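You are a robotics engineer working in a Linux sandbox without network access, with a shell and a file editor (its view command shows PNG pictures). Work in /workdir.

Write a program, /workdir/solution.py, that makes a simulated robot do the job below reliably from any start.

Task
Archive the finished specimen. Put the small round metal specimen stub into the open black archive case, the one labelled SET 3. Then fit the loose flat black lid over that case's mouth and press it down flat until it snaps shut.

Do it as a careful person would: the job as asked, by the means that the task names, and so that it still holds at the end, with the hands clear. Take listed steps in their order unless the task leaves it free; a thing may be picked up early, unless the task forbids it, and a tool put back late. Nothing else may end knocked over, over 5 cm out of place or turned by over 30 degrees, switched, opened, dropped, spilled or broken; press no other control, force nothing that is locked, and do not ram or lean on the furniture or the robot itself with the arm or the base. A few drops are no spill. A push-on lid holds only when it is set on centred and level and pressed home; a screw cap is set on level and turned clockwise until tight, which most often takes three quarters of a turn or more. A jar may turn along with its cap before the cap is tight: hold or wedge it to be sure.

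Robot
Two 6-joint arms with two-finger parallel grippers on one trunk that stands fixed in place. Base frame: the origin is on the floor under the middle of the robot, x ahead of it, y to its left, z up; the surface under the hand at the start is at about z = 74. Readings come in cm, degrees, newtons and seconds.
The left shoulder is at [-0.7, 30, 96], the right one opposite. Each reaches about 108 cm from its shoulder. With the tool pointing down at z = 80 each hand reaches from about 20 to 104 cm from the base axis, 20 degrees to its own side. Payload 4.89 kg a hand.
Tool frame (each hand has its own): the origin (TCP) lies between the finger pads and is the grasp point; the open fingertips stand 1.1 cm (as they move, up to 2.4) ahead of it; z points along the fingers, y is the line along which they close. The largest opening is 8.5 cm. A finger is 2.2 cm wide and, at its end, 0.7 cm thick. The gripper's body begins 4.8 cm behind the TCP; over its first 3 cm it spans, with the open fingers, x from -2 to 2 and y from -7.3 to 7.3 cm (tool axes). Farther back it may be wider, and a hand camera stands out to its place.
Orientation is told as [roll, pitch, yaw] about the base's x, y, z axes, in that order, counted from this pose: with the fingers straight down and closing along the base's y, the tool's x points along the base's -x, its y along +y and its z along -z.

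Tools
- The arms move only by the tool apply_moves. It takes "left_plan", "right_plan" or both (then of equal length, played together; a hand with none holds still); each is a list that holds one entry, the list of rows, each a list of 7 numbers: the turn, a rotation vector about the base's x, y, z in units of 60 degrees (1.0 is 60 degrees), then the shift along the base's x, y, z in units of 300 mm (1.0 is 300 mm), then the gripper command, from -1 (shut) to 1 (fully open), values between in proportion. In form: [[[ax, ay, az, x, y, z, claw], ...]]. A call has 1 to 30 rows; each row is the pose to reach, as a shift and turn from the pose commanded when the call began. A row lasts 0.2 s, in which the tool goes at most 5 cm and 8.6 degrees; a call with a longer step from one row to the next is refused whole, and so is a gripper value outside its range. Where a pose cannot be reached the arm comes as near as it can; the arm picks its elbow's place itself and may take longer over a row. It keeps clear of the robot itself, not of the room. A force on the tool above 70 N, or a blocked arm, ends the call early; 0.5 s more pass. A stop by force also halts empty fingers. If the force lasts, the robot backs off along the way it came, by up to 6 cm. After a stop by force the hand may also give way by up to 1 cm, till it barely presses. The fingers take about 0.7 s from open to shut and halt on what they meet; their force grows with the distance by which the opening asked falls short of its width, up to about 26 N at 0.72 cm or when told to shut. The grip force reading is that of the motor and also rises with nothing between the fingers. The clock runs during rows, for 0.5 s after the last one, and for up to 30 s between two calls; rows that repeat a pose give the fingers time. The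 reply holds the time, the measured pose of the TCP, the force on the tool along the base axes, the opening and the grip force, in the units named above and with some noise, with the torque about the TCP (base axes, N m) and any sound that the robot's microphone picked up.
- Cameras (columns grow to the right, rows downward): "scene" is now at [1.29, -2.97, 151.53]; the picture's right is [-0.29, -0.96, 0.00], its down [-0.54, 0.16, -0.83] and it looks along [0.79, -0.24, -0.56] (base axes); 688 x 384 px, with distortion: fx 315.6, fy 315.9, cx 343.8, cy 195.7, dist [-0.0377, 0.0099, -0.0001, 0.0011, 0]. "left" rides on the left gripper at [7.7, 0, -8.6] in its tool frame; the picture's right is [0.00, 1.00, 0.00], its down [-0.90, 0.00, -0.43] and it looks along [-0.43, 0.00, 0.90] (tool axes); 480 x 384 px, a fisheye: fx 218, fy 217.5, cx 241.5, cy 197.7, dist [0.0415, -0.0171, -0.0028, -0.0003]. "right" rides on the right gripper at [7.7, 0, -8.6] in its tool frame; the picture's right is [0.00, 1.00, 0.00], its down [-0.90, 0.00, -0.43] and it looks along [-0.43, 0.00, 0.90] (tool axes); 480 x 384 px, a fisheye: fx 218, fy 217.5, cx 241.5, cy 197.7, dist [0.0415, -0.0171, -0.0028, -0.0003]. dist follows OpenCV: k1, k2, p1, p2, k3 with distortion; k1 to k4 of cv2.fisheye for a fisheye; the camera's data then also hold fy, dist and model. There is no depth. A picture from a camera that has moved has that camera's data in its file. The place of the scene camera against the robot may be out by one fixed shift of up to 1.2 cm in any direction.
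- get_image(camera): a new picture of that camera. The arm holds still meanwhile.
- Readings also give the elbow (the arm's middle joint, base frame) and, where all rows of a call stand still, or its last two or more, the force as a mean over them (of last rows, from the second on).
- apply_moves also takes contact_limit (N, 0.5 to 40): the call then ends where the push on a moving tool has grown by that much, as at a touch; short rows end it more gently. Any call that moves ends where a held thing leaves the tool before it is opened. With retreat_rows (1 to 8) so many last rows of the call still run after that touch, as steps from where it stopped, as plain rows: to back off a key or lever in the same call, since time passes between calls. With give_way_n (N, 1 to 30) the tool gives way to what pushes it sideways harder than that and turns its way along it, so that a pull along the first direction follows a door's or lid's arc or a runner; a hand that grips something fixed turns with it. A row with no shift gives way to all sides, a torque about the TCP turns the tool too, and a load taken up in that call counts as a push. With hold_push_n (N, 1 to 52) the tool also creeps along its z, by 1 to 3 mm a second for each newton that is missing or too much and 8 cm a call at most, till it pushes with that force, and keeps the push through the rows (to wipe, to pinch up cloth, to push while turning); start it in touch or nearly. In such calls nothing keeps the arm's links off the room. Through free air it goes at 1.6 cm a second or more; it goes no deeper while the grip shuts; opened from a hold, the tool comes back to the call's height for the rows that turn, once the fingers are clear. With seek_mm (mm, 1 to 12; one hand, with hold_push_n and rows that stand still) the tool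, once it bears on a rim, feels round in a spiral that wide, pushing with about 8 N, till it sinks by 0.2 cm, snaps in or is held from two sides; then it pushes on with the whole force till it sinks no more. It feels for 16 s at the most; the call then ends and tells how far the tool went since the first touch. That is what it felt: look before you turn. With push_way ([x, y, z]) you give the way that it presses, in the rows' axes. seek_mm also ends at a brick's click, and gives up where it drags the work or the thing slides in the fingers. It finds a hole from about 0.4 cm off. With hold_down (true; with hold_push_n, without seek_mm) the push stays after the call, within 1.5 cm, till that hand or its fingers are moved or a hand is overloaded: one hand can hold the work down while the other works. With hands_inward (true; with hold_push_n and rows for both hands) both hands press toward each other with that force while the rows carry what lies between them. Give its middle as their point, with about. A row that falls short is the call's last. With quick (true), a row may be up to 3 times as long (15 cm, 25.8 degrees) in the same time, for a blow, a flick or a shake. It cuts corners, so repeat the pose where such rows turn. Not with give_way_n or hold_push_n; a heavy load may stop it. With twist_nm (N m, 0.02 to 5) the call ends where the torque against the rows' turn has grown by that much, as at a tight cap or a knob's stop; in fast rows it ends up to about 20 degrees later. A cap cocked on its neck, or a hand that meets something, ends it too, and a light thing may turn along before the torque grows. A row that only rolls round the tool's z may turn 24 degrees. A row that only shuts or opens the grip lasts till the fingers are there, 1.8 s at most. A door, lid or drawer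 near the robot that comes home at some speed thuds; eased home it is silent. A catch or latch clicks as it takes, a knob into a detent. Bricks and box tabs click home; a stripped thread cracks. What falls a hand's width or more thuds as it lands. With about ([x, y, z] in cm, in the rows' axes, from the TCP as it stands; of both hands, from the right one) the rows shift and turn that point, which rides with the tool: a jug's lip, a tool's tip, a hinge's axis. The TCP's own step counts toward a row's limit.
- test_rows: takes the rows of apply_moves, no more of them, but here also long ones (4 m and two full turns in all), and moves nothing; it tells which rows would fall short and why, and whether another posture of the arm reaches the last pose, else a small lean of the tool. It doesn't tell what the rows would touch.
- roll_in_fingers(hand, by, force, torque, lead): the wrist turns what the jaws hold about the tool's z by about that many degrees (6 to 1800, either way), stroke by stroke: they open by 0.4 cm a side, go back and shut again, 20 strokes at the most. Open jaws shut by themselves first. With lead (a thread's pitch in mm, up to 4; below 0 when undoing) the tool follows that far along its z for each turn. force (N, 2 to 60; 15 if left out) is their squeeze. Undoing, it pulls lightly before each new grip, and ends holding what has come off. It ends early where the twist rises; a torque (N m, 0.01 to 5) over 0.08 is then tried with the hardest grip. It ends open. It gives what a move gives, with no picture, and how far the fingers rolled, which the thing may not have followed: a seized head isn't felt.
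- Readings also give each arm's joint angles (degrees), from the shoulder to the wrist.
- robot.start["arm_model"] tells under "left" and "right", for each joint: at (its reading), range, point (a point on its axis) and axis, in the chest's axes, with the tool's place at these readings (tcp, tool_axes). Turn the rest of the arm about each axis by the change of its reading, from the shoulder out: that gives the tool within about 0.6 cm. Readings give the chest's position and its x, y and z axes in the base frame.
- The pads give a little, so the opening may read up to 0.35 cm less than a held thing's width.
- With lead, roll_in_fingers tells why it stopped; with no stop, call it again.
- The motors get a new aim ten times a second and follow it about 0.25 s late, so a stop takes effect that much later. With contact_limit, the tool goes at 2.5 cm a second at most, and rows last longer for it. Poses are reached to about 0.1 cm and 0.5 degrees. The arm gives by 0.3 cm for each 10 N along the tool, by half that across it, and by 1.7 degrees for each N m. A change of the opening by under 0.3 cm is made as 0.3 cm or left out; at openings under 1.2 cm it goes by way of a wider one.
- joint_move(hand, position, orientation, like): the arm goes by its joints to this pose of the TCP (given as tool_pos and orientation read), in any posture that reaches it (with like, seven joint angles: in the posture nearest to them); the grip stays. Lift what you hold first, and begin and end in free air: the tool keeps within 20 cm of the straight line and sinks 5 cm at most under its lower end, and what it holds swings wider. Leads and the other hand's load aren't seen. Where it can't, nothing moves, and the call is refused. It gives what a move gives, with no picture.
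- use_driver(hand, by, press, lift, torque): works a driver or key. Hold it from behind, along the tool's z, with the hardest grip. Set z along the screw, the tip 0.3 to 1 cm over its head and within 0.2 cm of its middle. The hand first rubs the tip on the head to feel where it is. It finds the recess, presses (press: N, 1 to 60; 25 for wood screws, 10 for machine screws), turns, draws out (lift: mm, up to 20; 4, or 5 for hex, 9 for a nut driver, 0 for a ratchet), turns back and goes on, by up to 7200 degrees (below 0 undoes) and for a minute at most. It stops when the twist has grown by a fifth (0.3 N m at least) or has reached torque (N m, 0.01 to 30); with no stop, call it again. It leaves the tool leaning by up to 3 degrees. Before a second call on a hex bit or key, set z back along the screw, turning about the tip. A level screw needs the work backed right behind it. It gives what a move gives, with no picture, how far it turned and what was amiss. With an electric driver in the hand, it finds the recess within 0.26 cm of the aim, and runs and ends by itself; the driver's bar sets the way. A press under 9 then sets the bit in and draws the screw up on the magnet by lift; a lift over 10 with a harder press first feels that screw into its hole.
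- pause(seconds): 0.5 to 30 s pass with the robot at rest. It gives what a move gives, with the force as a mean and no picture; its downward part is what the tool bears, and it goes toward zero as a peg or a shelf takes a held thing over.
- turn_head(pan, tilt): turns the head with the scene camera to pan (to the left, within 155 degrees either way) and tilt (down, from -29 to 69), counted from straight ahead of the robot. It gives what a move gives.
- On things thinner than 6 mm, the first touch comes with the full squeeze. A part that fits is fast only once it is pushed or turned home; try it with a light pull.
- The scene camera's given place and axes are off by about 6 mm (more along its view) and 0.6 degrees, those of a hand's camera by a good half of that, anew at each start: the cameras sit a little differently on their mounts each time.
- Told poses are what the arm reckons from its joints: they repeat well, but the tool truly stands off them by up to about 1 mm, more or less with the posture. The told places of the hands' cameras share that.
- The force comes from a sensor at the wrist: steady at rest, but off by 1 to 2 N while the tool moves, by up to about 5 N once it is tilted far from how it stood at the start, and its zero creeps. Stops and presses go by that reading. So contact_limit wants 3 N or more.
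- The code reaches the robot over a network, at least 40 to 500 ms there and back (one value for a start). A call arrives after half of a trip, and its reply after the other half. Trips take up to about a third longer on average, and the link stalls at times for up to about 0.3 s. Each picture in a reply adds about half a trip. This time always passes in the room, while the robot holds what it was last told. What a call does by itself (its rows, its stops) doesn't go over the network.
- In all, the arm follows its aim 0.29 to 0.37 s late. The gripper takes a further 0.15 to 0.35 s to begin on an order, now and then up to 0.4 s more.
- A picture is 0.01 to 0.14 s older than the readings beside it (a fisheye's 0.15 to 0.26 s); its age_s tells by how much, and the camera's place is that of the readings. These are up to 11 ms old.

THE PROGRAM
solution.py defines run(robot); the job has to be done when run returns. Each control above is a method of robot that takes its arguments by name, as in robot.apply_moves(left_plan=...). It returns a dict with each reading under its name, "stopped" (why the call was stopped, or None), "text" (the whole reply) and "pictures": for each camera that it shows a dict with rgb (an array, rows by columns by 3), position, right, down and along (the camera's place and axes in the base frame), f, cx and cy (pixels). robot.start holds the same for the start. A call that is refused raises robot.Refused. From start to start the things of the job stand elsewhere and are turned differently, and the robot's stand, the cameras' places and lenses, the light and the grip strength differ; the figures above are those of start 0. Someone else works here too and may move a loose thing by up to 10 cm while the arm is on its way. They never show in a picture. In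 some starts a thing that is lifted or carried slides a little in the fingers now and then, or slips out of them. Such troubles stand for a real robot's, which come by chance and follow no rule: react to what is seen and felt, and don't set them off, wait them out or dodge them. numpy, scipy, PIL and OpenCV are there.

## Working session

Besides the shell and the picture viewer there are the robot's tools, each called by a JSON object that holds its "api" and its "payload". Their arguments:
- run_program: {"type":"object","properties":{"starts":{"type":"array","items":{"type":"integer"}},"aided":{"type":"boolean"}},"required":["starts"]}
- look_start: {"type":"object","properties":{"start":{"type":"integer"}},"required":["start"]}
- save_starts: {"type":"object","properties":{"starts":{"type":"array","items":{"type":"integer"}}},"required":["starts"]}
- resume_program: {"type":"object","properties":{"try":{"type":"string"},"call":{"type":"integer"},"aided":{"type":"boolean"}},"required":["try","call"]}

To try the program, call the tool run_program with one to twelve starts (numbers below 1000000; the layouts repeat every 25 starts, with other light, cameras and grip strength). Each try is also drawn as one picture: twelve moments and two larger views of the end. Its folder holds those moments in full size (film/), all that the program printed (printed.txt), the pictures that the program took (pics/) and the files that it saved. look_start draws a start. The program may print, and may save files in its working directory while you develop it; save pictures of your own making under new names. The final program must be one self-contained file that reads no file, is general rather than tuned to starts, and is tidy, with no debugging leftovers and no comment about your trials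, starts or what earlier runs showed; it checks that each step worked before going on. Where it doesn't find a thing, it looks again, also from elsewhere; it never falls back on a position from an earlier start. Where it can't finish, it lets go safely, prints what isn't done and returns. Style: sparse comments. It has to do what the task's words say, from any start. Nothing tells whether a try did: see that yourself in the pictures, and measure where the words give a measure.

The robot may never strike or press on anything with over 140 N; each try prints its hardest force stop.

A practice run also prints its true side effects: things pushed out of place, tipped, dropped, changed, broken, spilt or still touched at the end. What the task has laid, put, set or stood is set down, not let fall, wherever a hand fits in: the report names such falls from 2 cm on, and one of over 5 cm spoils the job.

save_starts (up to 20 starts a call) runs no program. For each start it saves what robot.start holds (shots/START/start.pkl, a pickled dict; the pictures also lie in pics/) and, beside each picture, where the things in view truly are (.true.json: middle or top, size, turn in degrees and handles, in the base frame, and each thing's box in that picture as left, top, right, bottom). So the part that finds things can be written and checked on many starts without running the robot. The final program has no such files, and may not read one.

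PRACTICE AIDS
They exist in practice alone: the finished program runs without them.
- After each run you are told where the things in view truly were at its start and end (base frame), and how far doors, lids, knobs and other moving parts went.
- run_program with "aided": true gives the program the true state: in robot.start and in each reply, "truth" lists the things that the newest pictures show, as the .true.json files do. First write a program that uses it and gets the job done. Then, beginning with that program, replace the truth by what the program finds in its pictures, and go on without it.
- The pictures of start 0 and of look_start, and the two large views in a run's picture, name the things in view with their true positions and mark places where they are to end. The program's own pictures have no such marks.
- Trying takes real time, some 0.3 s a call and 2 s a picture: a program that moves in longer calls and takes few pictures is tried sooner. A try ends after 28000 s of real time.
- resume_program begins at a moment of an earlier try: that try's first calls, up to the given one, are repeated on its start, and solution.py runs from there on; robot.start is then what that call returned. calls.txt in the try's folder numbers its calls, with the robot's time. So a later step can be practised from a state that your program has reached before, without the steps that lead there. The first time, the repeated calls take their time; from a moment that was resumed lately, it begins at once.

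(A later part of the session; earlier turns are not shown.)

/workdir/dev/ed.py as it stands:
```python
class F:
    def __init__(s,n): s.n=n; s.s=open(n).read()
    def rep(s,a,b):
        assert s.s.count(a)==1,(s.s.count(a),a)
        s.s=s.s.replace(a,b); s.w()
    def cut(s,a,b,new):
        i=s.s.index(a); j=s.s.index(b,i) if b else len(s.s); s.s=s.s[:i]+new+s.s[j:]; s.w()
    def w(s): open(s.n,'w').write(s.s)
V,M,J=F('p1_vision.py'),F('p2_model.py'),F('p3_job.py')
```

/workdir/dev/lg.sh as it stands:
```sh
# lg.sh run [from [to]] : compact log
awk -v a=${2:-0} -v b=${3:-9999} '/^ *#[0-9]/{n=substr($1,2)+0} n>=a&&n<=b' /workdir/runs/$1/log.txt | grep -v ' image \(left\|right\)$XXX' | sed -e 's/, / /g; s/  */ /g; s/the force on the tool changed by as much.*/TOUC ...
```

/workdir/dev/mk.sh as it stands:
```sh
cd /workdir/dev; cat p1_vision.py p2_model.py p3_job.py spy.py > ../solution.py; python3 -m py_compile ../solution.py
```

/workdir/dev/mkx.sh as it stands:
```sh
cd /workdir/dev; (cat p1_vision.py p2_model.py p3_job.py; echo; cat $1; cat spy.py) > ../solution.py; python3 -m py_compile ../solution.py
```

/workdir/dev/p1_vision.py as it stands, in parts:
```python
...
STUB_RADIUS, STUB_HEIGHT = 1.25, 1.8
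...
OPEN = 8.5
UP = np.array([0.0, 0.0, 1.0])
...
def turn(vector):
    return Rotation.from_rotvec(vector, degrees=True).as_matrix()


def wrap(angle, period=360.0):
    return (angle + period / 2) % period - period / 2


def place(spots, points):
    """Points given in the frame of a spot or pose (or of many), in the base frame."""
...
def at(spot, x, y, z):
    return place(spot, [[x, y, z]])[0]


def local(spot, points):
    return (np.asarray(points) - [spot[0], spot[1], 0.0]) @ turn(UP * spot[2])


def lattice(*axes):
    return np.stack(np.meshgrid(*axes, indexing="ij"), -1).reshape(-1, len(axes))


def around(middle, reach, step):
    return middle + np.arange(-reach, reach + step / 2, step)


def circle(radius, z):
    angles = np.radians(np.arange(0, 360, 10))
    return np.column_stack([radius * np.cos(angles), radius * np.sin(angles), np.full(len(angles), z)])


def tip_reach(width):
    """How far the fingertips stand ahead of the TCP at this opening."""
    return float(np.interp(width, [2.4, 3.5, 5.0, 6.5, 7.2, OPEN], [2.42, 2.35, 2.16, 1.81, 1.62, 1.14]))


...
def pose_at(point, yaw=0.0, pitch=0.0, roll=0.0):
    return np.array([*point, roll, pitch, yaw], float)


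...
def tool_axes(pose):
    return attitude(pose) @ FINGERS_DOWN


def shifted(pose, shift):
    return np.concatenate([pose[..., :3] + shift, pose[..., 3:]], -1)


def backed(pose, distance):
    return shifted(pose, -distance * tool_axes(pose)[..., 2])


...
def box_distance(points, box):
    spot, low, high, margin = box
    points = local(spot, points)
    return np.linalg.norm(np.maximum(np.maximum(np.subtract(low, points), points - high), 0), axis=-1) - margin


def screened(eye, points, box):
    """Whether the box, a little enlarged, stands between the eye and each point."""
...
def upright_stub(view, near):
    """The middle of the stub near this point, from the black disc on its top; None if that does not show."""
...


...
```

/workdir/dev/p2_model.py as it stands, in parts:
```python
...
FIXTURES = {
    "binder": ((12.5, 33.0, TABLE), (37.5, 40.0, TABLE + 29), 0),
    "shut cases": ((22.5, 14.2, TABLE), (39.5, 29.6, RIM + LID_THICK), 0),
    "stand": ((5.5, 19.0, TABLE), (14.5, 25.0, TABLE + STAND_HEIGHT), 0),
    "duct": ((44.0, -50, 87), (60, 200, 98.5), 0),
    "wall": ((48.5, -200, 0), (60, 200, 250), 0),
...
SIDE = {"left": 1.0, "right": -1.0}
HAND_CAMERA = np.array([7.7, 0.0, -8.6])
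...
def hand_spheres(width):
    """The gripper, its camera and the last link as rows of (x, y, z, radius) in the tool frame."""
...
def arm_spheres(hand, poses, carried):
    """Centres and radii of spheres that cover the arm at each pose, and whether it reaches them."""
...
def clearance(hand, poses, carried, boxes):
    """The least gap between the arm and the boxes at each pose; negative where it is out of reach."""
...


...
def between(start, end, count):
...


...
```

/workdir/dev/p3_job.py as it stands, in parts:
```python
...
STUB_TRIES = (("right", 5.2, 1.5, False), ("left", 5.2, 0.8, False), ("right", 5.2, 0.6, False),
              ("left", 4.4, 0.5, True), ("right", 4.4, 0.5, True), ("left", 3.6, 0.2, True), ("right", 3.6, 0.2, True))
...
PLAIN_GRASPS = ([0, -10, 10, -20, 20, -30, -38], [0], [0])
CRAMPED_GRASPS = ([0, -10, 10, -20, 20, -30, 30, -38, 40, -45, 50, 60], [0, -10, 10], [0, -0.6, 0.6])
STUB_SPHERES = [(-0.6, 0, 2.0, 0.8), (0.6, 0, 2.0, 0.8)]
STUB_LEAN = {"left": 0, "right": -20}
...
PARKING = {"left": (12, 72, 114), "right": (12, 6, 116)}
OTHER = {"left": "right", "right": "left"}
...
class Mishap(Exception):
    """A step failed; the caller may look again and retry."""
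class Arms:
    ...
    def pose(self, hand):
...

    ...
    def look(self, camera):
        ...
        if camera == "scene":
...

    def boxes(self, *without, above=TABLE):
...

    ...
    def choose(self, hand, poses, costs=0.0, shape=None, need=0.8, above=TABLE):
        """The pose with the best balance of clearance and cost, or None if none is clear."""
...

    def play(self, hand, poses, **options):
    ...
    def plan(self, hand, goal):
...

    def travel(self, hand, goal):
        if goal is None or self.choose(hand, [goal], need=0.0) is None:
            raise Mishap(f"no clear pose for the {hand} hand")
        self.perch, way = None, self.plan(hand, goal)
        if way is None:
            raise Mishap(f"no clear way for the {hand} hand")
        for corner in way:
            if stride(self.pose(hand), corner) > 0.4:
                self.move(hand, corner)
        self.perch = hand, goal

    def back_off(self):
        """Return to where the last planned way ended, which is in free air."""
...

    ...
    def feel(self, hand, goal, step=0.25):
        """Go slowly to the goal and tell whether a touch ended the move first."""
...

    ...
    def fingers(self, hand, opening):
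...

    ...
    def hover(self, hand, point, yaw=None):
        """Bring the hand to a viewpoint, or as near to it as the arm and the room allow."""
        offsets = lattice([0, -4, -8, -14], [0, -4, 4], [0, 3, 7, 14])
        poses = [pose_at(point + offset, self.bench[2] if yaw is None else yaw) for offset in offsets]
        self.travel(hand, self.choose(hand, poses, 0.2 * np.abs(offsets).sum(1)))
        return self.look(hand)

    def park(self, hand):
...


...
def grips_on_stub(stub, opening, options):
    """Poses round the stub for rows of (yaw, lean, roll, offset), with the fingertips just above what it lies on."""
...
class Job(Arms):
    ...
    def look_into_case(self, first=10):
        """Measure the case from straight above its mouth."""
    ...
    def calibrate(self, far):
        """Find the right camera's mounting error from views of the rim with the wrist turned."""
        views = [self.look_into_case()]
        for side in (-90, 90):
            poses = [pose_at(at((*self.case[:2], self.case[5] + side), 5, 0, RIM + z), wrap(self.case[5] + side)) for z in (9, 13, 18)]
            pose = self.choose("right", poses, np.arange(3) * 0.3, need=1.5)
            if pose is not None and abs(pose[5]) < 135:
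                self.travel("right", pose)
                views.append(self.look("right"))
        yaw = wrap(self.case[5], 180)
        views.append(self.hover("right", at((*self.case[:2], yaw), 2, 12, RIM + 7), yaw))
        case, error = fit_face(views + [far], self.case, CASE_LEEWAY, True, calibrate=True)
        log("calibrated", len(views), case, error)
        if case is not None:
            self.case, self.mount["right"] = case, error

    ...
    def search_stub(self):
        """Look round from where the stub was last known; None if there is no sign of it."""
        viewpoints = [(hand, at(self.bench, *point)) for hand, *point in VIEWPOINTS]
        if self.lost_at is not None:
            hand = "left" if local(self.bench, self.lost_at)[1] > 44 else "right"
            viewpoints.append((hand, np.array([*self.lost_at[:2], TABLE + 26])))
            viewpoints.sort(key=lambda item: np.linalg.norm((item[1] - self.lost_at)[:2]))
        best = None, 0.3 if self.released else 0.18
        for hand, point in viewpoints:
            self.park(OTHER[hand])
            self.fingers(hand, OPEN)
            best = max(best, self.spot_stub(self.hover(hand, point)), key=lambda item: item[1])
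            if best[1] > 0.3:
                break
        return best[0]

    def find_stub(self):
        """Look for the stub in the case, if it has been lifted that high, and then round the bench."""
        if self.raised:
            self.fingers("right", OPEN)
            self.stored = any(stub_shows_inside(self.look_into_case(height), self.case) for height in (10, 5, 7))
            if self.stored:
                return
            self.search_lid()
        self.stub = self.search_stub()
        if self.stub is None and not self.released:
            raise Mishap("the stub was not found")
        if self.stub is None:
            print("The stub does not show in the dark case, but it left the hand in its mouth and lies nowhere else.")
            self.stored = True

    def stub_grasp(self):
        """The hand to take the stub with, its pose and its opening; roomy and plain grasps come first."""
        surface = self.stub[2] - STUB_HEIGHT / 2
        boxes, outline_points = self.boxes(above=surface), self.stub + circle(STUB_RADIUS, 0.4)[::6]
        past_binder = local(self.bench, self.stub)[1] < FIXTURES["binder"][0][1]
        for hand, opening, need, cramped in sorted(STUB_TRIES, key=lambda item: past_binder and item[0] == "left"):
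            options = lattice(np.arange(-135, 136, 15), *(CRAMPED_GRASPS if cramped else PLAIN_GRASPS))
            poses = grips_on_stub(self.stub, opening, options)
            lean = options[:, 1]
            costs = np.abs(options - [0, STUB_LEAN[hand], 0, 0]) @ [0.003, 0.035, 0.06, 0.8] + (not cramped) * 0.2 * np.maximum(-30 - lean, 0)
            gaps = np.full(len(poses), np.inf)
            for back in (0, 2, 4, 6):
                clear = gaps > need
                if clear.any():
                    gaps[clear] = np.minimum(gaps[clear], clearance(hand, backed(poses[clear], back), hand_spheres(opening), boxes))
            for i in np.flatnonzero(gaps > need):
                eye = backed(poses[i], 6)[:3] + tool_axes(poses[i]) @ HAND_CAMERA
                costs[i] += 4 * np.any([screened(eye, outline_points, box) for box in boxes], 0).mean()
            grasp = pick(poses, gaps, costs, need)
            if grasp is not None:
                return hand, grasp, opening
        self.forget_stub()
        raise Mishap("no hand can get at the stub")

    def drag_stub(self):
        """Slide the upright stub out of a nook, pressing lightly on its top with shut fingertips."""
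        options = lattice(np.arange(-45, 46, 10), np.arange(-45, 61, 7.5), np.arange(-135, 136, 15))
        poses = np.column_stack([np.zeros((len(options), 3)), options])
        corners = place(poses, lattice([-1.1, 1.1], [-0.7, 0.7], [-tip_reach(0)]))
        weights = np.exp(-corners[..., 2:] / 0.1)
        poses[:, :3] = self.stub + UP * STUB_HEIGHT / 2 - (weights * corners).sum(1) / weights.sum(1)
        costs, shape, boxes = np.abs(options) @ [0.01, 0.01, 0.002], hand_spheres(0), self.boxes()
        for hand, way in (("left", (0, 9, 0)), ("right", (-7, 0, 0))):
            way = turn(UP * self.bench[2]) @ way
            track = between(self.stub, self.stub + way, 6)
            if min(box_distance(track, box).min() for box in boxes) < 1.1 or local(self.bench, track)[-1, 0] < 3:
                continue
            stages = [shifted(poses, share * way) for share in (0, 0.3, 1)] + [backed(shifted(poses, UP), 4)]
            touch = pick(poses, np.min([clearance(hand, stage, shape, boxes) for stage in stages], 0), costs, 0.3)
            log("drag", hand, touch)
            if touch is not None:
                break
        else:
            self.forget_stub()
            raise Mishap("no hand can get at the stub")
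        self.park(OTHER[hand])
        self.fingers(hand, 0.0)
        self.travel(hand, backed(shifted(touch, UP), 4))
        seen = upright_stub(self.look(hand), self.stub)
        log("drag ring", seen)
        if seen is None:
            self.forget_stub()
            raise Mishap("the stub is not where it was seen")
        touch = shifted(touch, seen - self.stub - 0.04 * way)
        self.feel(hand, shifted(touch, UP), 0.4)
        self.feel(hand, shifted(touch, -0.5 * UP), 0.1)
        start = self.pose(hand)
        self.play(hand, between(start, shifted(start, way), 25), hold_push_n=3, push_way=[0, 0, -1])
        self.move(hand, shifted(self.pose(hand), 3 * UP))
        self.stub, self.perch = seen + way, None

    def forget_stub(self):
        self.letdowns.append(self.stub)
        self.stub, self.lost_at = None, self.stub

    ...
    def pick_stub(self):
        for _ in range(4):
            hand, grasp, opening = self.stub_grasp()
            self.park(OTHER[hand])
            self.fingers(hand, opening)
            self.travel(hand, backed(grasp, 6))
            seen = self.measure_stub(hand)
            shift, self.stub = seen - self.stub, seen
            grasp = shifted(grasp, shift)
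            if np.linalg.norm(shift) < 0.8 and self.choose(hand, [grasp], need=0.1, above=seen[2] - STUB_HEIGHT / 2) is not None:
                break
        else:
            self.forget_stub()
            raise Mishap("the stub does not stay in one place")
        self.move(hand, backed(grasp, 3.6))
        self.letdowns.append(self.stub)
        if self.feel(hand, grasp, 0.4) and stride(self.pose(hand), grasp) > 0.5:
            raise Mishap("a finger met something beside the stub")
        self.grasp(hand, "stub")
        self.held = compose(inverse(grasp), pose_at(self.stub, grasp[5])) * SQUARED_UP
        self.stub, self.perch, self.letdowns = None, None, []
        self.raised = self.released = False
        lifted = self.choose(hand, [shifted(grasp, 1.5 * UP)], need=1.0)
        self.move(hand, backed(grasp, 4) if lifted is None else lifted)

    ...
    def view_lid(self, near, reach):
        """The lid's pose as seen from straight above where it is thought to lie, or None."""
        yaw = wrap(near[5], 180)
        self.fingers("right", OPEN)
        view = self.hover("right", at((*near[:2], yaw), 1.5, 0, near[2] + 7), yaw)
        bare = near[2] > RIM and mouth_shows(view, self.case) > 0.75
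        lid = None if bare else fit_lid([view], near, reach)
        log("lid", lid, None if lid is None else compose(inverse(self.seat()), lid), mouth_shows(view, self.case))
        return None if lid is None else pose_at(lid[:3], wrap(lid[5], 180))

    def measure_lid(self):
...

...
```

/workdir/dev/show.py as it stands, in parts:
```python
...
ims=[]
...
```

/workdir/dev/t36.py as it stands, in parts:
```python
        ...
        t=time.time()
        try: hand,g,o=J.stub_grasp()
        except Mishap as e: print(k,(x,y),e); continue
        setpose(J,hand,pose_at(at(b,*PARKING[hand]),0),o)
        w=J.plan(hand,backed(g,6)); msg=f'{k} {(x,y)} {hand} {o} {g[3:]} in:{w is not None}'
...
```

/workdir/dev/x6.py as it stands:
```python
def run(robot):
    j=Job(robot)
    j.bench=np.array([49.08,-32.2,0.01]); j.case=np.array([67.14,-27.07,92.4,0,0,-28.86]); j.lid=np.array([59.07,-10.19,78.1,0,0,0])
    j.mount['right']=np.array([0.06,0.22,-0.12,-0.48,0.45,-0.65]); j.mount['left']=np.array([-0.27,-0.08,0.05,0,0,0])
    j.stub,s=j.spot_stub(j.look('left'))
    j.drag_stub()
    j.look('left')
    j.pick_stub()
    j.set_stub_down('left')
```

```bash
cd /workdir/dev; cat /workdir/runs/032_start7/log.txt | head; cat > t37.py <<'E'
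from h import *
import sys
LAY=pickle.load(open('layouts.pkl','rb'))
class R: start={}
def setpose(J,h,p,w): J.state[h+'_tool_pos'],J.state[h+'_orientation'],J.state[h+'_width']=p[:3],p[3:],w
class Stop(Exception): pass
for k in (7,8,10):
  b,c,s=LAY[k]
  for x,y in [(x,y) for y in (39.5,38,36.5,35) for x in (39,41,43)]:
    J=Job(R); J.state={}; J.bench=b; J.case=c; J.lid=pose_at(at(b,10,22,78.1),0); J.stub=at(b,x,y,74.9)
    J.park=lambda h:None; J.fingers=lambda h,o:None
    def travel(h,g):
        setpose(J,h,pose_at(at(b,38,51,100),0),0); w=J.plan(h,g); print(k,x,y,g[3:],clearance(h,g,hand_spheres(0),J.boxes()),None if w is None else len(w)); raise Stop
    J.travel=travel
    log=lambda *a:None
    try: J.drag_stub()
    except Stop: pass
    except Mishap as e: print(k,x,y,e)
E
python3 t37.py
```

```text
   #1 image left
spot stub [89.71  5.83 74.9 ] 0.55
drag left [ 89.74   7.55  77.94 -35.    60.    60.  ]
   #2 t67.0  l [87.77, 18.65, 99.93] [0.2, 0.0, -0.3] w0.0 g22.3 F[0.2, -0.2, -0.7]   
Traceback (most recent call last):
  File "solution.py", line 1336, in run
    _run(s)
    ~~~~^^^
  File "solution.py", line 1309, in run
    j.drag_stub()
drag left [ 88.28   9.07  77.99 -15.    60.    75.  ]
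7 39 39.5 [-15.  60.  75.] [0.79] None
drag left [ 89.6    9.    77.97   5.    60.   105.  ]
7 41 39.5 [  5.  60. 105.] [1.52] 4
drag left [ 91.59   9.    77.97  -5.    60.   105.  ]
7 43 39.5 [ -5.  60. 105.] [1.08] None
drag left None
7 39 38 no hand can get at the stub
drag left [ 90.03   7.72  77.94 -35.    60.    60.  ]
7 41 38 [-35.  60.  60.] [0.81] None
drag left [ 91.86   7.59  77.99 -15.    60.    90.  ]
7 43 38 [-15.  60.  90.] [0.79] None
drag left None
7 39 36.5 no hand can get at the stub
drag left None
7 41 36.5 no hand can get at the stub
drag left [ 91.97   6.14  77.98 -25.    60.    75.  ]
7 43 36.5 [-25.  60.  75.] [0.32] None
drag left None
7 39 35 no hand can get at the stub
drag left None
7 41 35 no hand can get at the stub
drag left None
7 43 35 no hand can get at the stub
drag left [ 83.28   4.07  77.99 -15.    60.    75.  ]
8 39 39.5 [-15.  60.  75.] [0.79] None
drag left [ 84.6    4.    77.97   5.    60.   105.  ]
8 41 39.5 [  5.  60. 105.] [1.52] 4
drag left [ 86.59   4.    77.97  -5.    60.   105.  ]
8 43 39.5 [ -5.  60. 105.] [1.08] None
drag left None
8 39 38 no hand can get at the stub
drag left [ 85.03   2.72  77.94 -35.    60.    60.  ]
8 41 38 [-35.  60.  60.] [0.81] None
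drag left [ 86.86   2.59  77.99 -15.    60.    90.  ]
8 43 38 [-15.  60.  90.] [0.79] None
drag left None
8 39 36.5 no hand can get at the stub
drag left None
8 41 36.5 no hand can get at the stub
drag left [ 86.97   1.14  77.98 -25.    60.    75.  ]
8 43 36.5 [-25.  60.  75.] [0.32] None
drag left None
8 39 35 no hand can get at the stub
drag left None
8 41 35 no hand can get at the stub
drag left None
8 43 35 no hand can get at the stub
drag left [ 93.28   4.07  77.99 -15.    60.    75.  ]
10 39 39.5 [-15.  60.  75.] [0.79] 4
drag left [ 94.6    4.    77.97   5.    60.   105.  ]
10 41 39.5 [  5.  60. 105.] [1.52] 4
drag left [ 96.59   4.    77.97  -5.    60.   105.  ]
10 43 39.5 [ -5.  60. 105.] [1.08] 4
drag left None
10 39 38 no hand can get at the stub
drag left [ 95.03   2.72  77.94 -35.    60.    60.  ]
10 41 38 [-35.  60.  60.] [0.81] 4
drag left [ 96.86   2.59  77.99 -15.    60.    90.  ]
10 43 38 [-15.  60.  90.] [0.79] 4
drag left None
10 39 36.5 no hand can get at the stub
drag left None
10 41 36.5 no hand can get at the stub
drag left [ 96.97   1.14  77.98 -25.    60.    75.  ]
10 43 36.5 [-25.  60.  75.] [0.32] 4
drag left None
10 39 35 no hand can get at the stub
drag left None
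10 41 35 no hand can get at the stub
drag left None
10 43 35 no hand can get at the stub
```

```bash
cd /workdir/dev; cat > e25.py <<'E'
from ed import *
J.rep('lattice(np.arange(-45, 46, 10), np.arange(-45, 61, 7.5), np.arange(-135, 136, 15))','lattice(around(0, 54, 9), np.arange(-45, 61, 5), around(0, 105, 15))')
J.rep('''stages = [shifted(poses, share * way) for share in (0, 0.3, 1)] + [backed(shifted(poses, UP), 4)]''','''stages = [shifted(poses, shift) for shift in (0, 0.7 * UP, 0.3 * way, way + UP)]''')
J.rep('''self.travel(hand, backed(shifted(touch, UP), 4))''','''self.travel(hand, shifted(touch, way + UP))''')
J.rep('''self.feel(hand, shifted(touch, UP), 0.4)''','''self.feel(hand, shifted(touch, 0.7 * UP), 0.4)''')
J.rep('shifted(self.pose(hand), 3 * UP))\n        self.stub, self.perch = seen','shifted(self.pose(hand), 2 * UP))\n        self.stub, self.perch = seen')
E
python3 e25.py; sed -i 's/for k in (7,8,10)/for k in (7,)/' t37.py; time python3 t37.py | grep -v drag
```

```text
7 39 39.5 [-54.  -5.  15.] [1.79] 4
7 41 39.5 [-27.  60.  75.] [2.48] 4
7 43 39.5 [ -9.  60. 105.] [1.71] 4
7 39 38 no hand can get at the stub
7 41 38 [-45.  50.  45.] [1.06] None
7 43 38 [-18.  60.  90.] [1.31] 4
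7 39 36.5 no hand can get at the stub
7 41 36.5 [-54. -10.  15.] [0.31] 4
7 43 36.5 no hand can get at the stub
7 39 35 no hand can get at the stub
7 41 35 no hand can get at the stub
7 43 35 no hand can get at the stub
real	0m16.664s
user	0m14.831s
sys	0m1.455s
```

```bash
cd /workdir/dev; cat > t38.py <<'E'
from h import *
LAY=pickle.load(open('layouts.pkl','rb'))
class R: start={}
b,c,s=LAY[7]; J=Job(R); J.bench=b; J.case=c
names=list(FIXTURES)
for x,y in ((39,38),(41,36.5),(41,35),(43,36.5)):
  stub=at(b,x,y,74.9)
  options = lattice(around(0, 54, 9), np.arange(-45, 61, 5), around(0, 105, 15))
  poses = np.column_stack([np.zeros((len(options), 3)), options])
  corners = place(poses, lattice([-1.1, 1.1], [-0.7, 0.7], [-tip_reach(0)]))
  w = np.exp(-corners[..., 2:] / 0.1)
  poses[:, :3] = stub + UP * STUB_HEIGHT / 2 - (w * corners).sum(1) / w.sum(1)
  sp=hand_spheres(0); g=clearance('left',poses,sp,J.boxes())
  for i in np.argsort(-g)[:2]:
    cen,rad,ok=arm_spheres('left',poses[i:i+1],sp)
    D=np.array([box_distance(cen[0],bx)-rad for bx in J.boxes()])
    print((x,y),poses[i,3:],round(g[i],2),[(names[a],tuple(sp[k].round(1).tolist()) if k<len(sp) else k,round(float(D[a,k]),1)) for a,k in zip(*np.unravel_index(np.argsort(D,None)[:4],D.shape))])
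E
python3 t38.py
```

```text
(39, 38) [-27.  60.  60.] 0.17 [('binder', (0.0, 1.0, -1.8, 1.4), 0.2), ('binder', (0.4, 0.7, -0.2, 0.7), 0.3), ('binder', (0.4, 0.7, 1.0, 0.7), 0.3), ('binder', (-0.4, 0.7, -0.2, 0.7), 0.6)]
(39, 38) [-54.  60.  30.] 0.14 [('duct', (0.0, 0.0, -26.0, 4.0), 0.1), ('binder', (0.4, 0.7, 1.0, 0.7), 0.2), ('binder', (0.4, 0.7, -0.2, 0.7), 0.2), ('binder', (-0.4, 0.7, 1.0, 0.7), 0.6)]
(41, 36.5) [-54.   0.  15.] 0.66 [('duct', (-4.3, -1.1, -11.5, 1.5), 0.7), ('binder', (0.0, -2.0, -6.5, 2.1), 0.7), ('binder', (0.0, -5.0, -6.3, 1.6), 0.9), ('binder', (0.0, -4.1, -5.1, 1.6), 1.1)]
(41, 36.5) [-54.  15.  15.] 0.56 [('binder', (0.0, 2.2, -2.8, 1.5), 0.6), ('binder', (0.0, 1.0, -1.8, 1.4), 0.7), ('duct', (0.0, 0.0, -14.0, 4.0), 0.9), ('duct', (0.0, 0.0, -16.5, 4.0), 1.0)]
(41, 35) [-54.  15.  15.] 0.12 [('binder', (0.0, 2.2, -2.8, 1.5), 0.1), ('binder', (8.4, 0.0, -10.1, 2.4), 0.1), ('binder', (0.0, 3.1, -4.0, 1.5), 0.2), ('binder', (0.0, 1.0, -1.8, 1.4), 0.7)]
(41, 35) [-54.  20.  15.] -0.01 [('duct', (0.0, 0.0, -16.5, 4.0), -0.0), ('duct', (0.0, 0.0, -19.0, 4.0), 0.0), ('duct', (0.0, 0.0, -23.0, 4.0), 0.1), ('duct', (0.0, 0.0, -26.0, 4.0), 0.1)]
(43, 36.5) [-54.   5.  15.] 0.36 [('duct', (0.0, 0.0, -14.0, 4.0), 0.4), ('duct', (-4.3, -1.1, -11.5, 1.5), 0.4), ('duct', (0.0, 0.0, -11.5, 4.0), 0.6), ('duct', (0.0, 0.0, -16.5, 4.0), 0.7)]
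(43, 36.5) [-27.  60.  75.] 0.28 [('binder', (0.0, 3.1, -4.0, 1.5), 0.3), ('binder', (0.0, 4.1, -5.1, 1.6), 0.4), ('wall', (0.0, -5.0, -6.3, 1.6), 0.7), ('binder', (8.4, 0.0, -10.1, 2.4), 1.0)]
```

```bash
cd /workdir/dev; cat > e26.py <<'E'
from ed import *
J.rep('lattice(around(0, 54, 9), np.arange(-45, 61, 5), around(0, 105, 15))','lattice(around(0, 54, 9), around(0, 30, 5), around(0, 45, 15))')
E
python3 e26.py; python3 t37.py | grep -v drag; sh mkx.sh x6.py
```

```text
7 39 39.5 [-54.  -5.  15.] [1.79] 4
7 41 39.5 [-54.  -5.  30.] [2.33] 4
7 43 39.5 [-54.   5.  30.] [1.04] 4
7 39 38 no hand can get at the stub
7 41 38 [-54.  25.  30.] [0.74] 4
7 43 38 no hand can get at the stub
7 39 36.5 no hand can get at the stub
7 41 36.5 [-54. -10.  15.] [0.31] 4
7 43 36.5 no hand can get at the stub
7 39 35 no hand can get at the stub
7 41 35 no hand can get at the stub
7 43 35 no hand can get at the stub
```

{"api": "resume_program", "payload": {"try": "031_start7", "call": 31}}

```text
start 7: the program ran to its end; ended at 118 s after 24 calls; force stops 0; side effects: none; picture: runs/033_start7/film.png
truly, at the start (base frame, cm): specimen stub middle [87.8, 14.5, 74.9], turned 127.0 degrees; slide archive case middle [67.2, -27.0, 83.2], turned -119.0 degrees; sputter coater lid middle [67.8, -59.5, 115.4], turned to -0.0 degrees (shut 0.0, open 88.0); sputter coater power switch middle [49.3, -50.0, 88.5], turned to -0.0 degrees (shut 0.0, open 36.0); sputter coater timer knob middle [49.7, -62.0, 88.0], turned to 0.0 degrees (shut 0.0, open 180.0); ring binder middle [74.0, 4.5, 88.5], turned -90.0 degrees; sputter coater pump button middle [41.8, -53.0, 80.7], slid to -0.0 (shut 0.0, open 0.3)
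truly, at the end (base frame, cm): specimen stub middle [57.1, 12.7, 74.9], turned 117.0 degrees; slide archive case middle [67.2, -27.0, 83.2], turned -119.0 degrees; printed sheet middle [64.0, 32.0, 74.0], its own corners [[54.7, 17.0, 74.1], [76.2, 19.3, 74.0], [73.3, 47.0, 74.0], [51.8, 44.7, 74.0]], 100% lying open; ring binder middle [74.0, 4.5, 88.5], turned -90.0 degrees; slide archive case lid middle [59.0, -10.0, 77.8], turned -90.0 degrees; filament box middle [59.0, -10.0, 75.7], turned 0.0 degrees; slide archive case lid middle [80.0, -14.2, 92.7], turned -90.0 degrees; slide archive case middle [80.0, -6.0, 83.2], turned -90.0 degrees; long carton middle [63.5, 21.0, 50.5], turned -90.0 degrees; sputter coater lid middle [67.8, -59.5, 115.4], turned to -0.0 degrees (shut 0.0, open 88.0); slide archive case lid middle [80.0, -6.0, 92.7], turned -90.0 degrees; plastic tower top drawer middle [70.7, 21.0, 49.6], slid to 0.0 (shut 0.0, open 26.0); sputter coater power switch middle [49.3, -50.0, 88.5], turned to -0.0 degrees (shut 0.0, open 36.0); slide archive case middle [80.0, -14.2, 83.2], turned -90.0 degrees
truly, parts that move: sputter coater lid turns from 0 (shut) to 88 (open) degrees: -0 at the start, -0 to -0 on the way, -0 at the end; sputter coater power switch turns from 0 (shut) to 36 (open) degrees: -0 at the start, -0 to -0 on the way, -0 at the end; sputter coater timer knob turns from 0 (shut) to 180 (open) degrees: 0 at the start, 0 to 0 on the way, 0 at the end; sputter coater pump button slides from 0 (shut) to 3 (open) mm: -0 at the start, -0 to -0 on the way, -0 at the end; plastic tower top drawer slides from 0 (shut) to 260 (open) mm: 0 at the start, 0 to 0 on the way, 0 at the end
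```

```bash
cd /workdir/dev; sh lg.sh 033_start7; python3 show.py 033_start7:$(grep image /workdir/runs/033_start7/log.txt | sed 's/ *#//; s/ .*//' | sed -n 2,4p | tr '\n' ',' | sed 's/,$//')
```

```text
 #1 image left
spot stub [89.7 5.86 74.9 ] 0.56
drag left [ 88.68 7.19 77.85 -54. 5. 15. ]
 #2 t66.8 l [87.77 18.65 99.92] [0.2 0.0 -0.3] w0.0 g22.3 F[0.3 -0.3 -0.9] 
 #3 t71.0 l [81.05 19.83 100.0] [-54.2 5.3 15.0] w0.0 g23.1 F[-0.9 2.1 -3.0] 
 #4 t73.7 l [88.71 16.17 78.81] [-53.9 4.9 14.8] w0.0 g22.9 F[-1.1 2.1 -2.0] 
 #5 image left
drag ring [89.48 6.19 74.9 ]
 #6 t79.1 l [88.43 7.2 78.5] [-54.2 5.1 15.2] w0.0 g22.5 F[-0.7 2.6 -2.8] CL 
 #7 t82.2 l [88.44 7.16 77.73] [-54.2 5.1 15.2] w0.0 g22.8 F[-1.2 2.6 -1.9] CL row 13  TOUCH
 #8 t87.9 l [88.5 16.08 77.71] [-54.0 5.0 15.1] w0.0 g22.1 F[-1.7 1.1 2.2] ['hold_push_n' 'push_way'] 
 #9 t89.0 l [88.39 16.19 79.44] [-53.8 5.1 15.2] w0.0 g22.4 F[-1.0 1.9 -2.6] 
 #10 image left
 #11 t90.9 l [88.39 16.19 79.44] [-53.8 5.1 15.2] w5.25 g0.1 F[-1.3 2.2 -2.8] 
 #12 t92.6 l [81.1 19.73 82.05] [-53.8 5.0 15.3] w5.25 g0.1 F[-0.5 2.1 -3.0] 
 #13 t99.3 l [86.3 17.1 81.94] [0.0 -29.9 -30.2] w5.25 g0.1 F[0.3 1.8 -2.3] 
 #14 image left
ring [89.29 15.2 74.9 ] [-0.27 -0.08 0.05]
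 #15 t100.5 l [87.14 16.43 79.87] [0.0 -29.8 -30.2] w5.25 g0.1 F[-0.1 1.7 -1.9] 
 #16 t103.2 l [88.78 15.51 76.75] [0.0 -29.8 -29.7] w5.25 g0.0 F[0.0 1.8 -1.2] CL 
 #17 t104.9 l [88.78 15.52 76.76] [0.0 -29.8 -29.7] w2.44 g34.8 F[0.2 1.9 -1.7] 
 #18 t106.1 l [88.65 15.53 78.24] [0.2 -30.2 -30.3] w2.44 g35.0 F[0.5 1.4 -2.5] 
 #19 t109.4 l [57.07 13.8 78.23] [0.2 -30.2 -30.3] w2.44 g34.6 F[0.9 1.7 -2.3] 
 #20 t110.5 l [56.54 13.12 78.3] [0.0 -29.8 -29.7] w2.44 g35.2 F[0.5 2.1 -2.3] 
 #21 t113.7 l [56.53 13.11 76.77] [-0.3 -30.3 -30.0] w2.44 g34.2 F[0.1 1.7 -1.3] CL row 13  TOUCH
 #22 t115.2 pause r [61.04 -26.15 115.99] [0.0 -0.2 -0.1] w8.53 g0.0 F[0.1 0.2 0.1] ['seconds'] 
 #23 t116.9 l [56.41 13.14 76.8] [-0.3 -30.3 -30.0] w4.39 g0.0 F[-0.1 1.5 -1.5] 
 #24 t118.4 l [53.84 14.63 81.92] [-0.3 -30.3 -30.0] w4.39 g0.1 F[0.3 1.5 -2.3] 
```

View /workdir/pics/o.png

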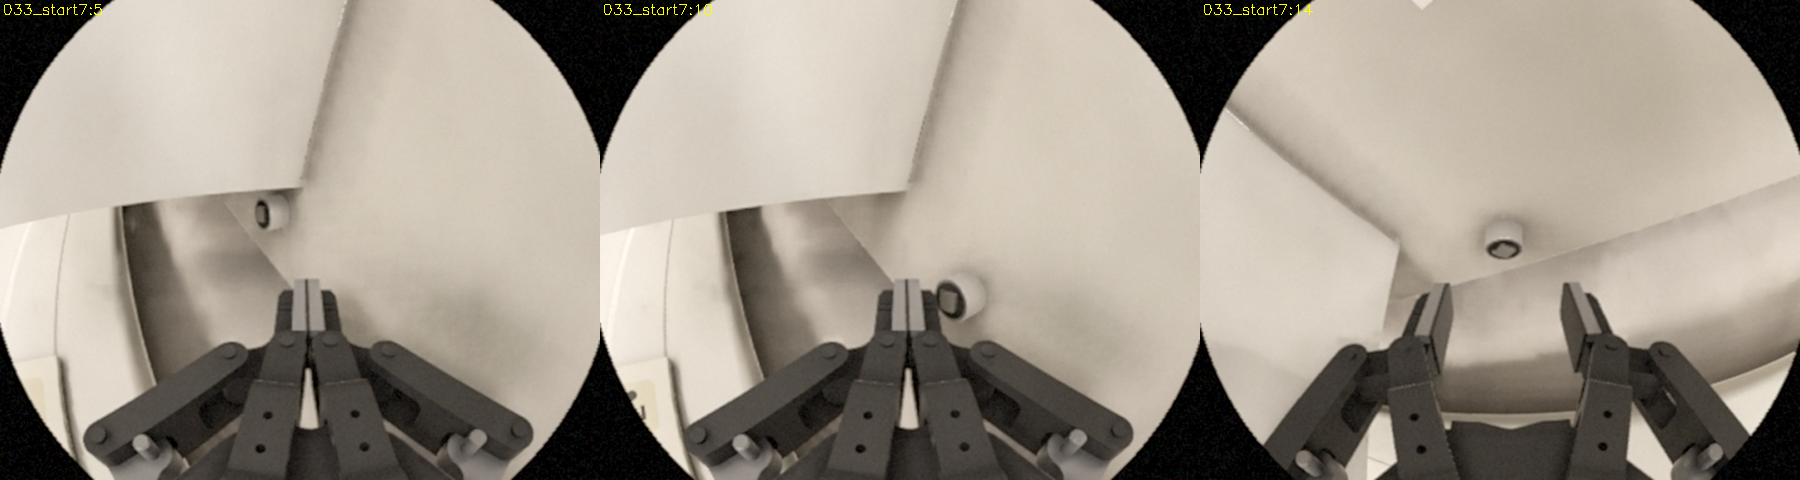

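```bash
cd /workdir/dev; cat > e27.py <<'E'
from ed import *
J.cut('    def drag_stub(self):','    def forget_stub','''    def stub_drag(self):
        """The hand to slide the stub out of a nook with, its pose on the stub's top and the shift."""
        options = lattice(around(0, 54, 9), np.arange(-30, 61, 6), around(0, 90, 15), [0, 0.6])
        poses = np.pad(options[:, :3], ((0, 0), (3, 0)))
        corners = place(poses, lattice([-1.1, 1.1], [-0.7, 0.7], [-tip_reach(0)]))
        lowness = np.exp(-corners[..., 2:] / 0.1)
        poses[:, :3] = self.stub + UP * STUB_HEIGHT / 2 - (lowness * corners).sum(1) / lowness.sum(1)
        poses[:, 0] += options[:, 3]
        costs, boxes = np.abs(options) @ [0.01, 0.02, 0.005, 0.8], self.boxes()
        for hand, way in DRAG_WAYS:
            way = turn(UP * self.bench[2]) @ way
            track = between(self.stub, self.stub + way, 6)
            if min(box_distance(track, box).min() for box in boxes) < 1.1 or local(self.bench, track)[-1, 0] < 4:
                continue
            stages = [shifted(poses, share * way + rise * UP) for share, rise in ((0, 0), (0, 0.7), (0.3, 0), (0.3, 1.5), (1, 3.5))]
            touch = self.first_in_reach(hand, stages, hand_spheres(0), boxes, costs, 0.2)
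            if touch is not None:
                return hand, touch, way
        self.forget_stub()
        raise Mishap("no hand can get at the stub")

    def drag_stub(self):
        """Slide the upright stub into the open, pressing lightly on its top with shut fingertips."""
        hand, touch, way = self.stub_drag()
        log("drag", hand, touch)
        self.park(OTHER[hand])
        self.fingers(hand, 0.0)
        self.travel(hand, shifted(touch, way + 3.5 * UP))
        seen = upright_stub(self.look(hand), self.stub)
        log("drag ring", seen)
        if seen is None:
            self.forget_stub()
            raise Mishap("the stub does not stand where it was seen")
        touch, self.stub = shifted(touch, seen - self.stub - 0.04 * way), seen
        self.letdowns.append(seen)
        if self.feel(hand, shifted(touch, 0.7 * UP), 0.4) or not self.feel(hand, shifted(touch, -0.5 * UP), 0.1):
            raise Mishap("the fingers did not get onto the stub")
        start = self.pose(hand)
        self.play(hand, between(start, shifted(start, way), 25), hold_push_n=3, push_way=[0, 0, -1])
        self.stub = seen + way
        self.back_off()

''')
J.cut('    def stub_grasp(self):','    def stub_drag','''    def stub_grasp(self):
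        """The hand to take the stub with, its pose and its opening, or None; roomy and plain grasps come first."""
        boxes, rim = self.boxes(above=self.stub[2] - STUB_HEIGHT / 2), self.stub + circle(STUB_RADIUS, 0.4)[::6]
        right_of_binder = local(self.bench, self.stub)[1] < FIXTURES["binder"][0][1]
        for hand, opening, need, cramped in sorted(STUB_TRIES, key=lambda item: right_of_binder and item[0] == "left"):
            options = lattice(around(0, 135, 15), *(CRAMPED_GRASPS if cramped else PLAIN_GRASPS))
            stages = [backed(grips_on_stub(self.stub, opening, options), back) for back in (0, 2, 4, 6)]
            eyes = stages[-1][:, None, :3] + (tool_axes(stages[-1]) @ HAND_CAMERA)[:, None]
            costs = np.abs(options - [0, STUB_LEAN[hand], 0, 0]) @ [0.003, 0.035, 0.06, 0.8]
            costs += 0.1 * np.maximum(-30 - options[:, 1], 0) + 4 * np.any([screened(eyes, rim, box) for box in boxes], 0).mean(1)
            grasp = self.first_in_reach(hand, stages, hand_spheres(opening), boxes, costs, need)
            if grasp is not None:
                return hand, grasp, opening
        return None

''')
J.rep('''            hand, grasp, opening = self.stub_grasp()
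''','''            choice = self.stub_grasp()
            if choice is None:
                return self.drag_stub()
            hand, grasp, opening = choice
''')
J.rep('''    def travel(self, hand, goal):''','''    def first_in_reach(self, hand, stages, shape, boxes, costs, need):
        """The best first-stage pose that is clear at every stage and has a way to its last one, or None."""
        gaps = np.full(len(costs), np.inf)
        for poses in stages:
            clear = gaps > need
            if clear.any():
                gaps[clear] = np.minimum(gaps[clear], clearance(hand, poses[clear], shape, boxes))
        order = np.argsort(costs - np.minimum(gaps, 3.0))
        return next((stages[0][i] for i in order[gaps[order] > need][:5] if self.plan(hand, stages[-1][i]) is not None), None)

    def travel(self, hand, goal):''')
J.rep('STUB_SPHERES = ','DRAG_WAYS = (("left", (0, 9, 0)), ("right", (-7, 0, 0)))\nSTUB_SPHERES = ')
J.rep('''        self.travel(hand, self.choose(hand, poses, 0.2 * np.abs(offsets).sum(1)))
''','''        self.travel(hand, self.choose(hand, poses, 0.2 * np.abs(offsets).sum(1), None if self.load[hand] else hand_spheres(OPEN)))
        if not self.load[hand]:
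            self.fingers(hand, OPEN)
''')
J.rep('''            self.park(OTHER[hand])
            self.fingers(hand, OPEN)
''','''            self.park(OTHER[hand])
''')
J.rep('''        if self.raised:
            self.fingers("right", OPEN)
''','''        if self.raised:
''')
J.rep('''        yaw = wrap(near[5], 180)
        self.fingers("right", OPEN)
''','''        yaw = wrap(near[5], 180)
''')
J.rep('''        self.fingers("right", OPEN)
        self.look_into_case()
        self.measure_lid()''','''        self.look_into_case()
        self.measure_lid()''')
E
python3 e27.py; grep -n 'fingers(' p3_job.py
python3 - <<'E'
s=open('/workdir/dev/t36.py').read()
s=s.replace('''        try: hand,g,o=J.stub_grasp()
        except Mishap as e: print(k,(x,y),e); continue
''','''        for h in SIDE: setpose(J,h,pose_at(at(b,*PARKING[h]),0),8.5)
        ch=J.stub_grasp()
        if ch is None:
            try: d=J.stub_drag(); print(k,(x,y),'drag',d[0],d[1][3:],f'{time.time()-t:.1f}s')
            except Mishap as e: print(k,(x,y),e,f'{time.time()-t:.1f}s')
            continue
        hand,g,o=ch
''').replace('pts=[','pts=[(39,38),(41,38),(43,38),(41,36.5),(43,36.5),(8,45),(30,70),')
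open('/workdir/dev/t36.py','w').write(s)
E
(python3 t36.py 7 > a.txt & python3 t36.py 10 >b.txt; wait); paste a.txt b.txt | cut -c1-200
```

```text
155:    def fingers(self, hand, opening):
162:        self.fingers(hand, 0.0)
165:            self.fingers(hand, before)
175:            self.fingers(hand, OPEN)
367:        self.fingers(hand, 0.0)
408:            self.fingers(hand, opening)
435:        self.fingers(hand, min(self.width(hand) + 2, OPEN))
511:        self.fingers("right", 3.6)
616:        self.fingers("right", WIDTH + 0.4)
663:        self.fingers("right", 0.0)
7 (39, 38) no hand can get at the stub 1.1s	10 (39, 38) no hand can get at the stub 1.1s
7 (41, 38) drag left [-54. -12.  15.] 1.2s	10 (41, 38) drag left [-54. -12.  15.] 1.0s
7 (43, 38) drag left [-45. -24.  15.] 6.4s	10 (43, 38) drag left [-45. -24.  15.] 6.0s
7 (41, 36.5) no hand can get at the stub 0.8s	10 (41, 36.5) no hand can get at the stub 0.8s
7 (43, 36.5) no hand can get at the stub 0.8s	10 (43, 36.5) no hand can get at the stub 0.8s
7 (8, 45) right 5.2 [  0. -20.   0.] in:True level:6 plain:True 0.9s	10 (8, 45) right 5.2 [  0. -20.   0.] in:True level:6 plain:True 1.0s
7 (30, 70) left 5.2 [0. 0. 0.] in:True down:4.034 0.1s	10 (30, 70) left 5.2 [0. 0. 0.] in:True down:4.034 0.1s
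7 (41, 42) left 4.4 [  0.  60. 105.] in:True down:3.779 0.5s	10 (41, 42) left 4.4 [  0.  60. 105.] in:True down:3.779 0.4s
7 (41, 39.5) drag left [-54.   0.  30.] 0.9s	10 (41, 39.5) drag left [-54.   0.  30.] 0.9s
7 (43.5, 39) drag left [-54. -12.  30.] 1.3s	10 (43.5, 39) drag left [-54. -12.  30.] 1.3s
7 (39, 41.4) left 4.4 [-10.  50.  90.] in:True down:5.526 5.5s	10 (39, 41.4) left 4.4 [-10.  50.  90.] in:True down:5.526 5.1s
7 (30, 41.3) left 4.4 [  0. -30. -90.] in:True down:6.224 0.3s	10 (30, 41.3) left 4.4 [  0. -30. -90.] in:True down:6.224 0.3s
7 (15, 41.3) left 4.4 [  0. -30. -90.] in:True down:6.224 0.3s	10 (15, 41.3) left 4.4 [  0. -30. -90.] in:True down:6.224 0.3s
7 (11, 36) left 4.4 [  0. -30.   0.] in:True down:6.224 0.3s	10 (11, 36) left 4.4 [  0. -30.   0.] in:True down:6.224 0.5s
7 (10.7, 26.4) right 4.4 [ 10. -10. -90.] in:True level:6 plain:True 1.2s	10 (10.7, 26.4) right 4.4 [ 10. -10. -90.] in:True level:6 plain:True 1.3s
7 (10, 17.6) right 3.6 [ 10.  10. -90.] in:True level:6 plain:True 3.5s	10 (10, 17.6) right 4.4 [  0. -20.  90.] in:True level:5 plain:True 1.1s
7 (15, 29) drag right [ 36.   0. -90.] 0.9s	10 (15, 29) right 4.4 [-10. -10.  90.] in:True level:7 plain:True 1.1s
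7 (19, 28) drag right [-54. -12.  90.] 0.9s	10 (19, 28) right 3.6 [-10. -20.  60.] in:True level:7 plain:True 1.4s
7 (19, 14) drag right [-54.  12.  75.] 1.5s	10 (19, 14) right 4.4 [ 10. -20. -15.] in:True level:5 plain:True 1.0s
7 (4, 26) right 4.4 [ 10. -38. -90.] in:True level:6 plain:True 1.0s	10 (4, 26) right 4.4 [ 10. -38. -90.] in:True level:8 plain:True 1.0s
7 (2, 22) right 3.6 [  0. -45.   0.] in:True level:6 plain:True 1.1s	10 (2, 22) right 3.6 [  0. -45.   0.] in:True level:8 plain:True 1.2s
7 (43, 50) left 5.2 [  0. -38.   0.] in:True down:4.199 0.1s	10 (43, 50) left 5.2 [  0. -38.   0.] in:True down:4.199 0.1s
7 (12, 31.5) right 4.4 [-10. -30.  45.] in:True level:6 plain:True 0.9s	10 (20, 8) drag right [-54.  -6.  60.] 1.2s
	10 (12, 31.5) right 5.2 [  0. -30.  75.] in:True level:6 plain:True 0.9s
```

```bash
cd /workdir/dev; sh mk.sh
```

```text
(no output)
```

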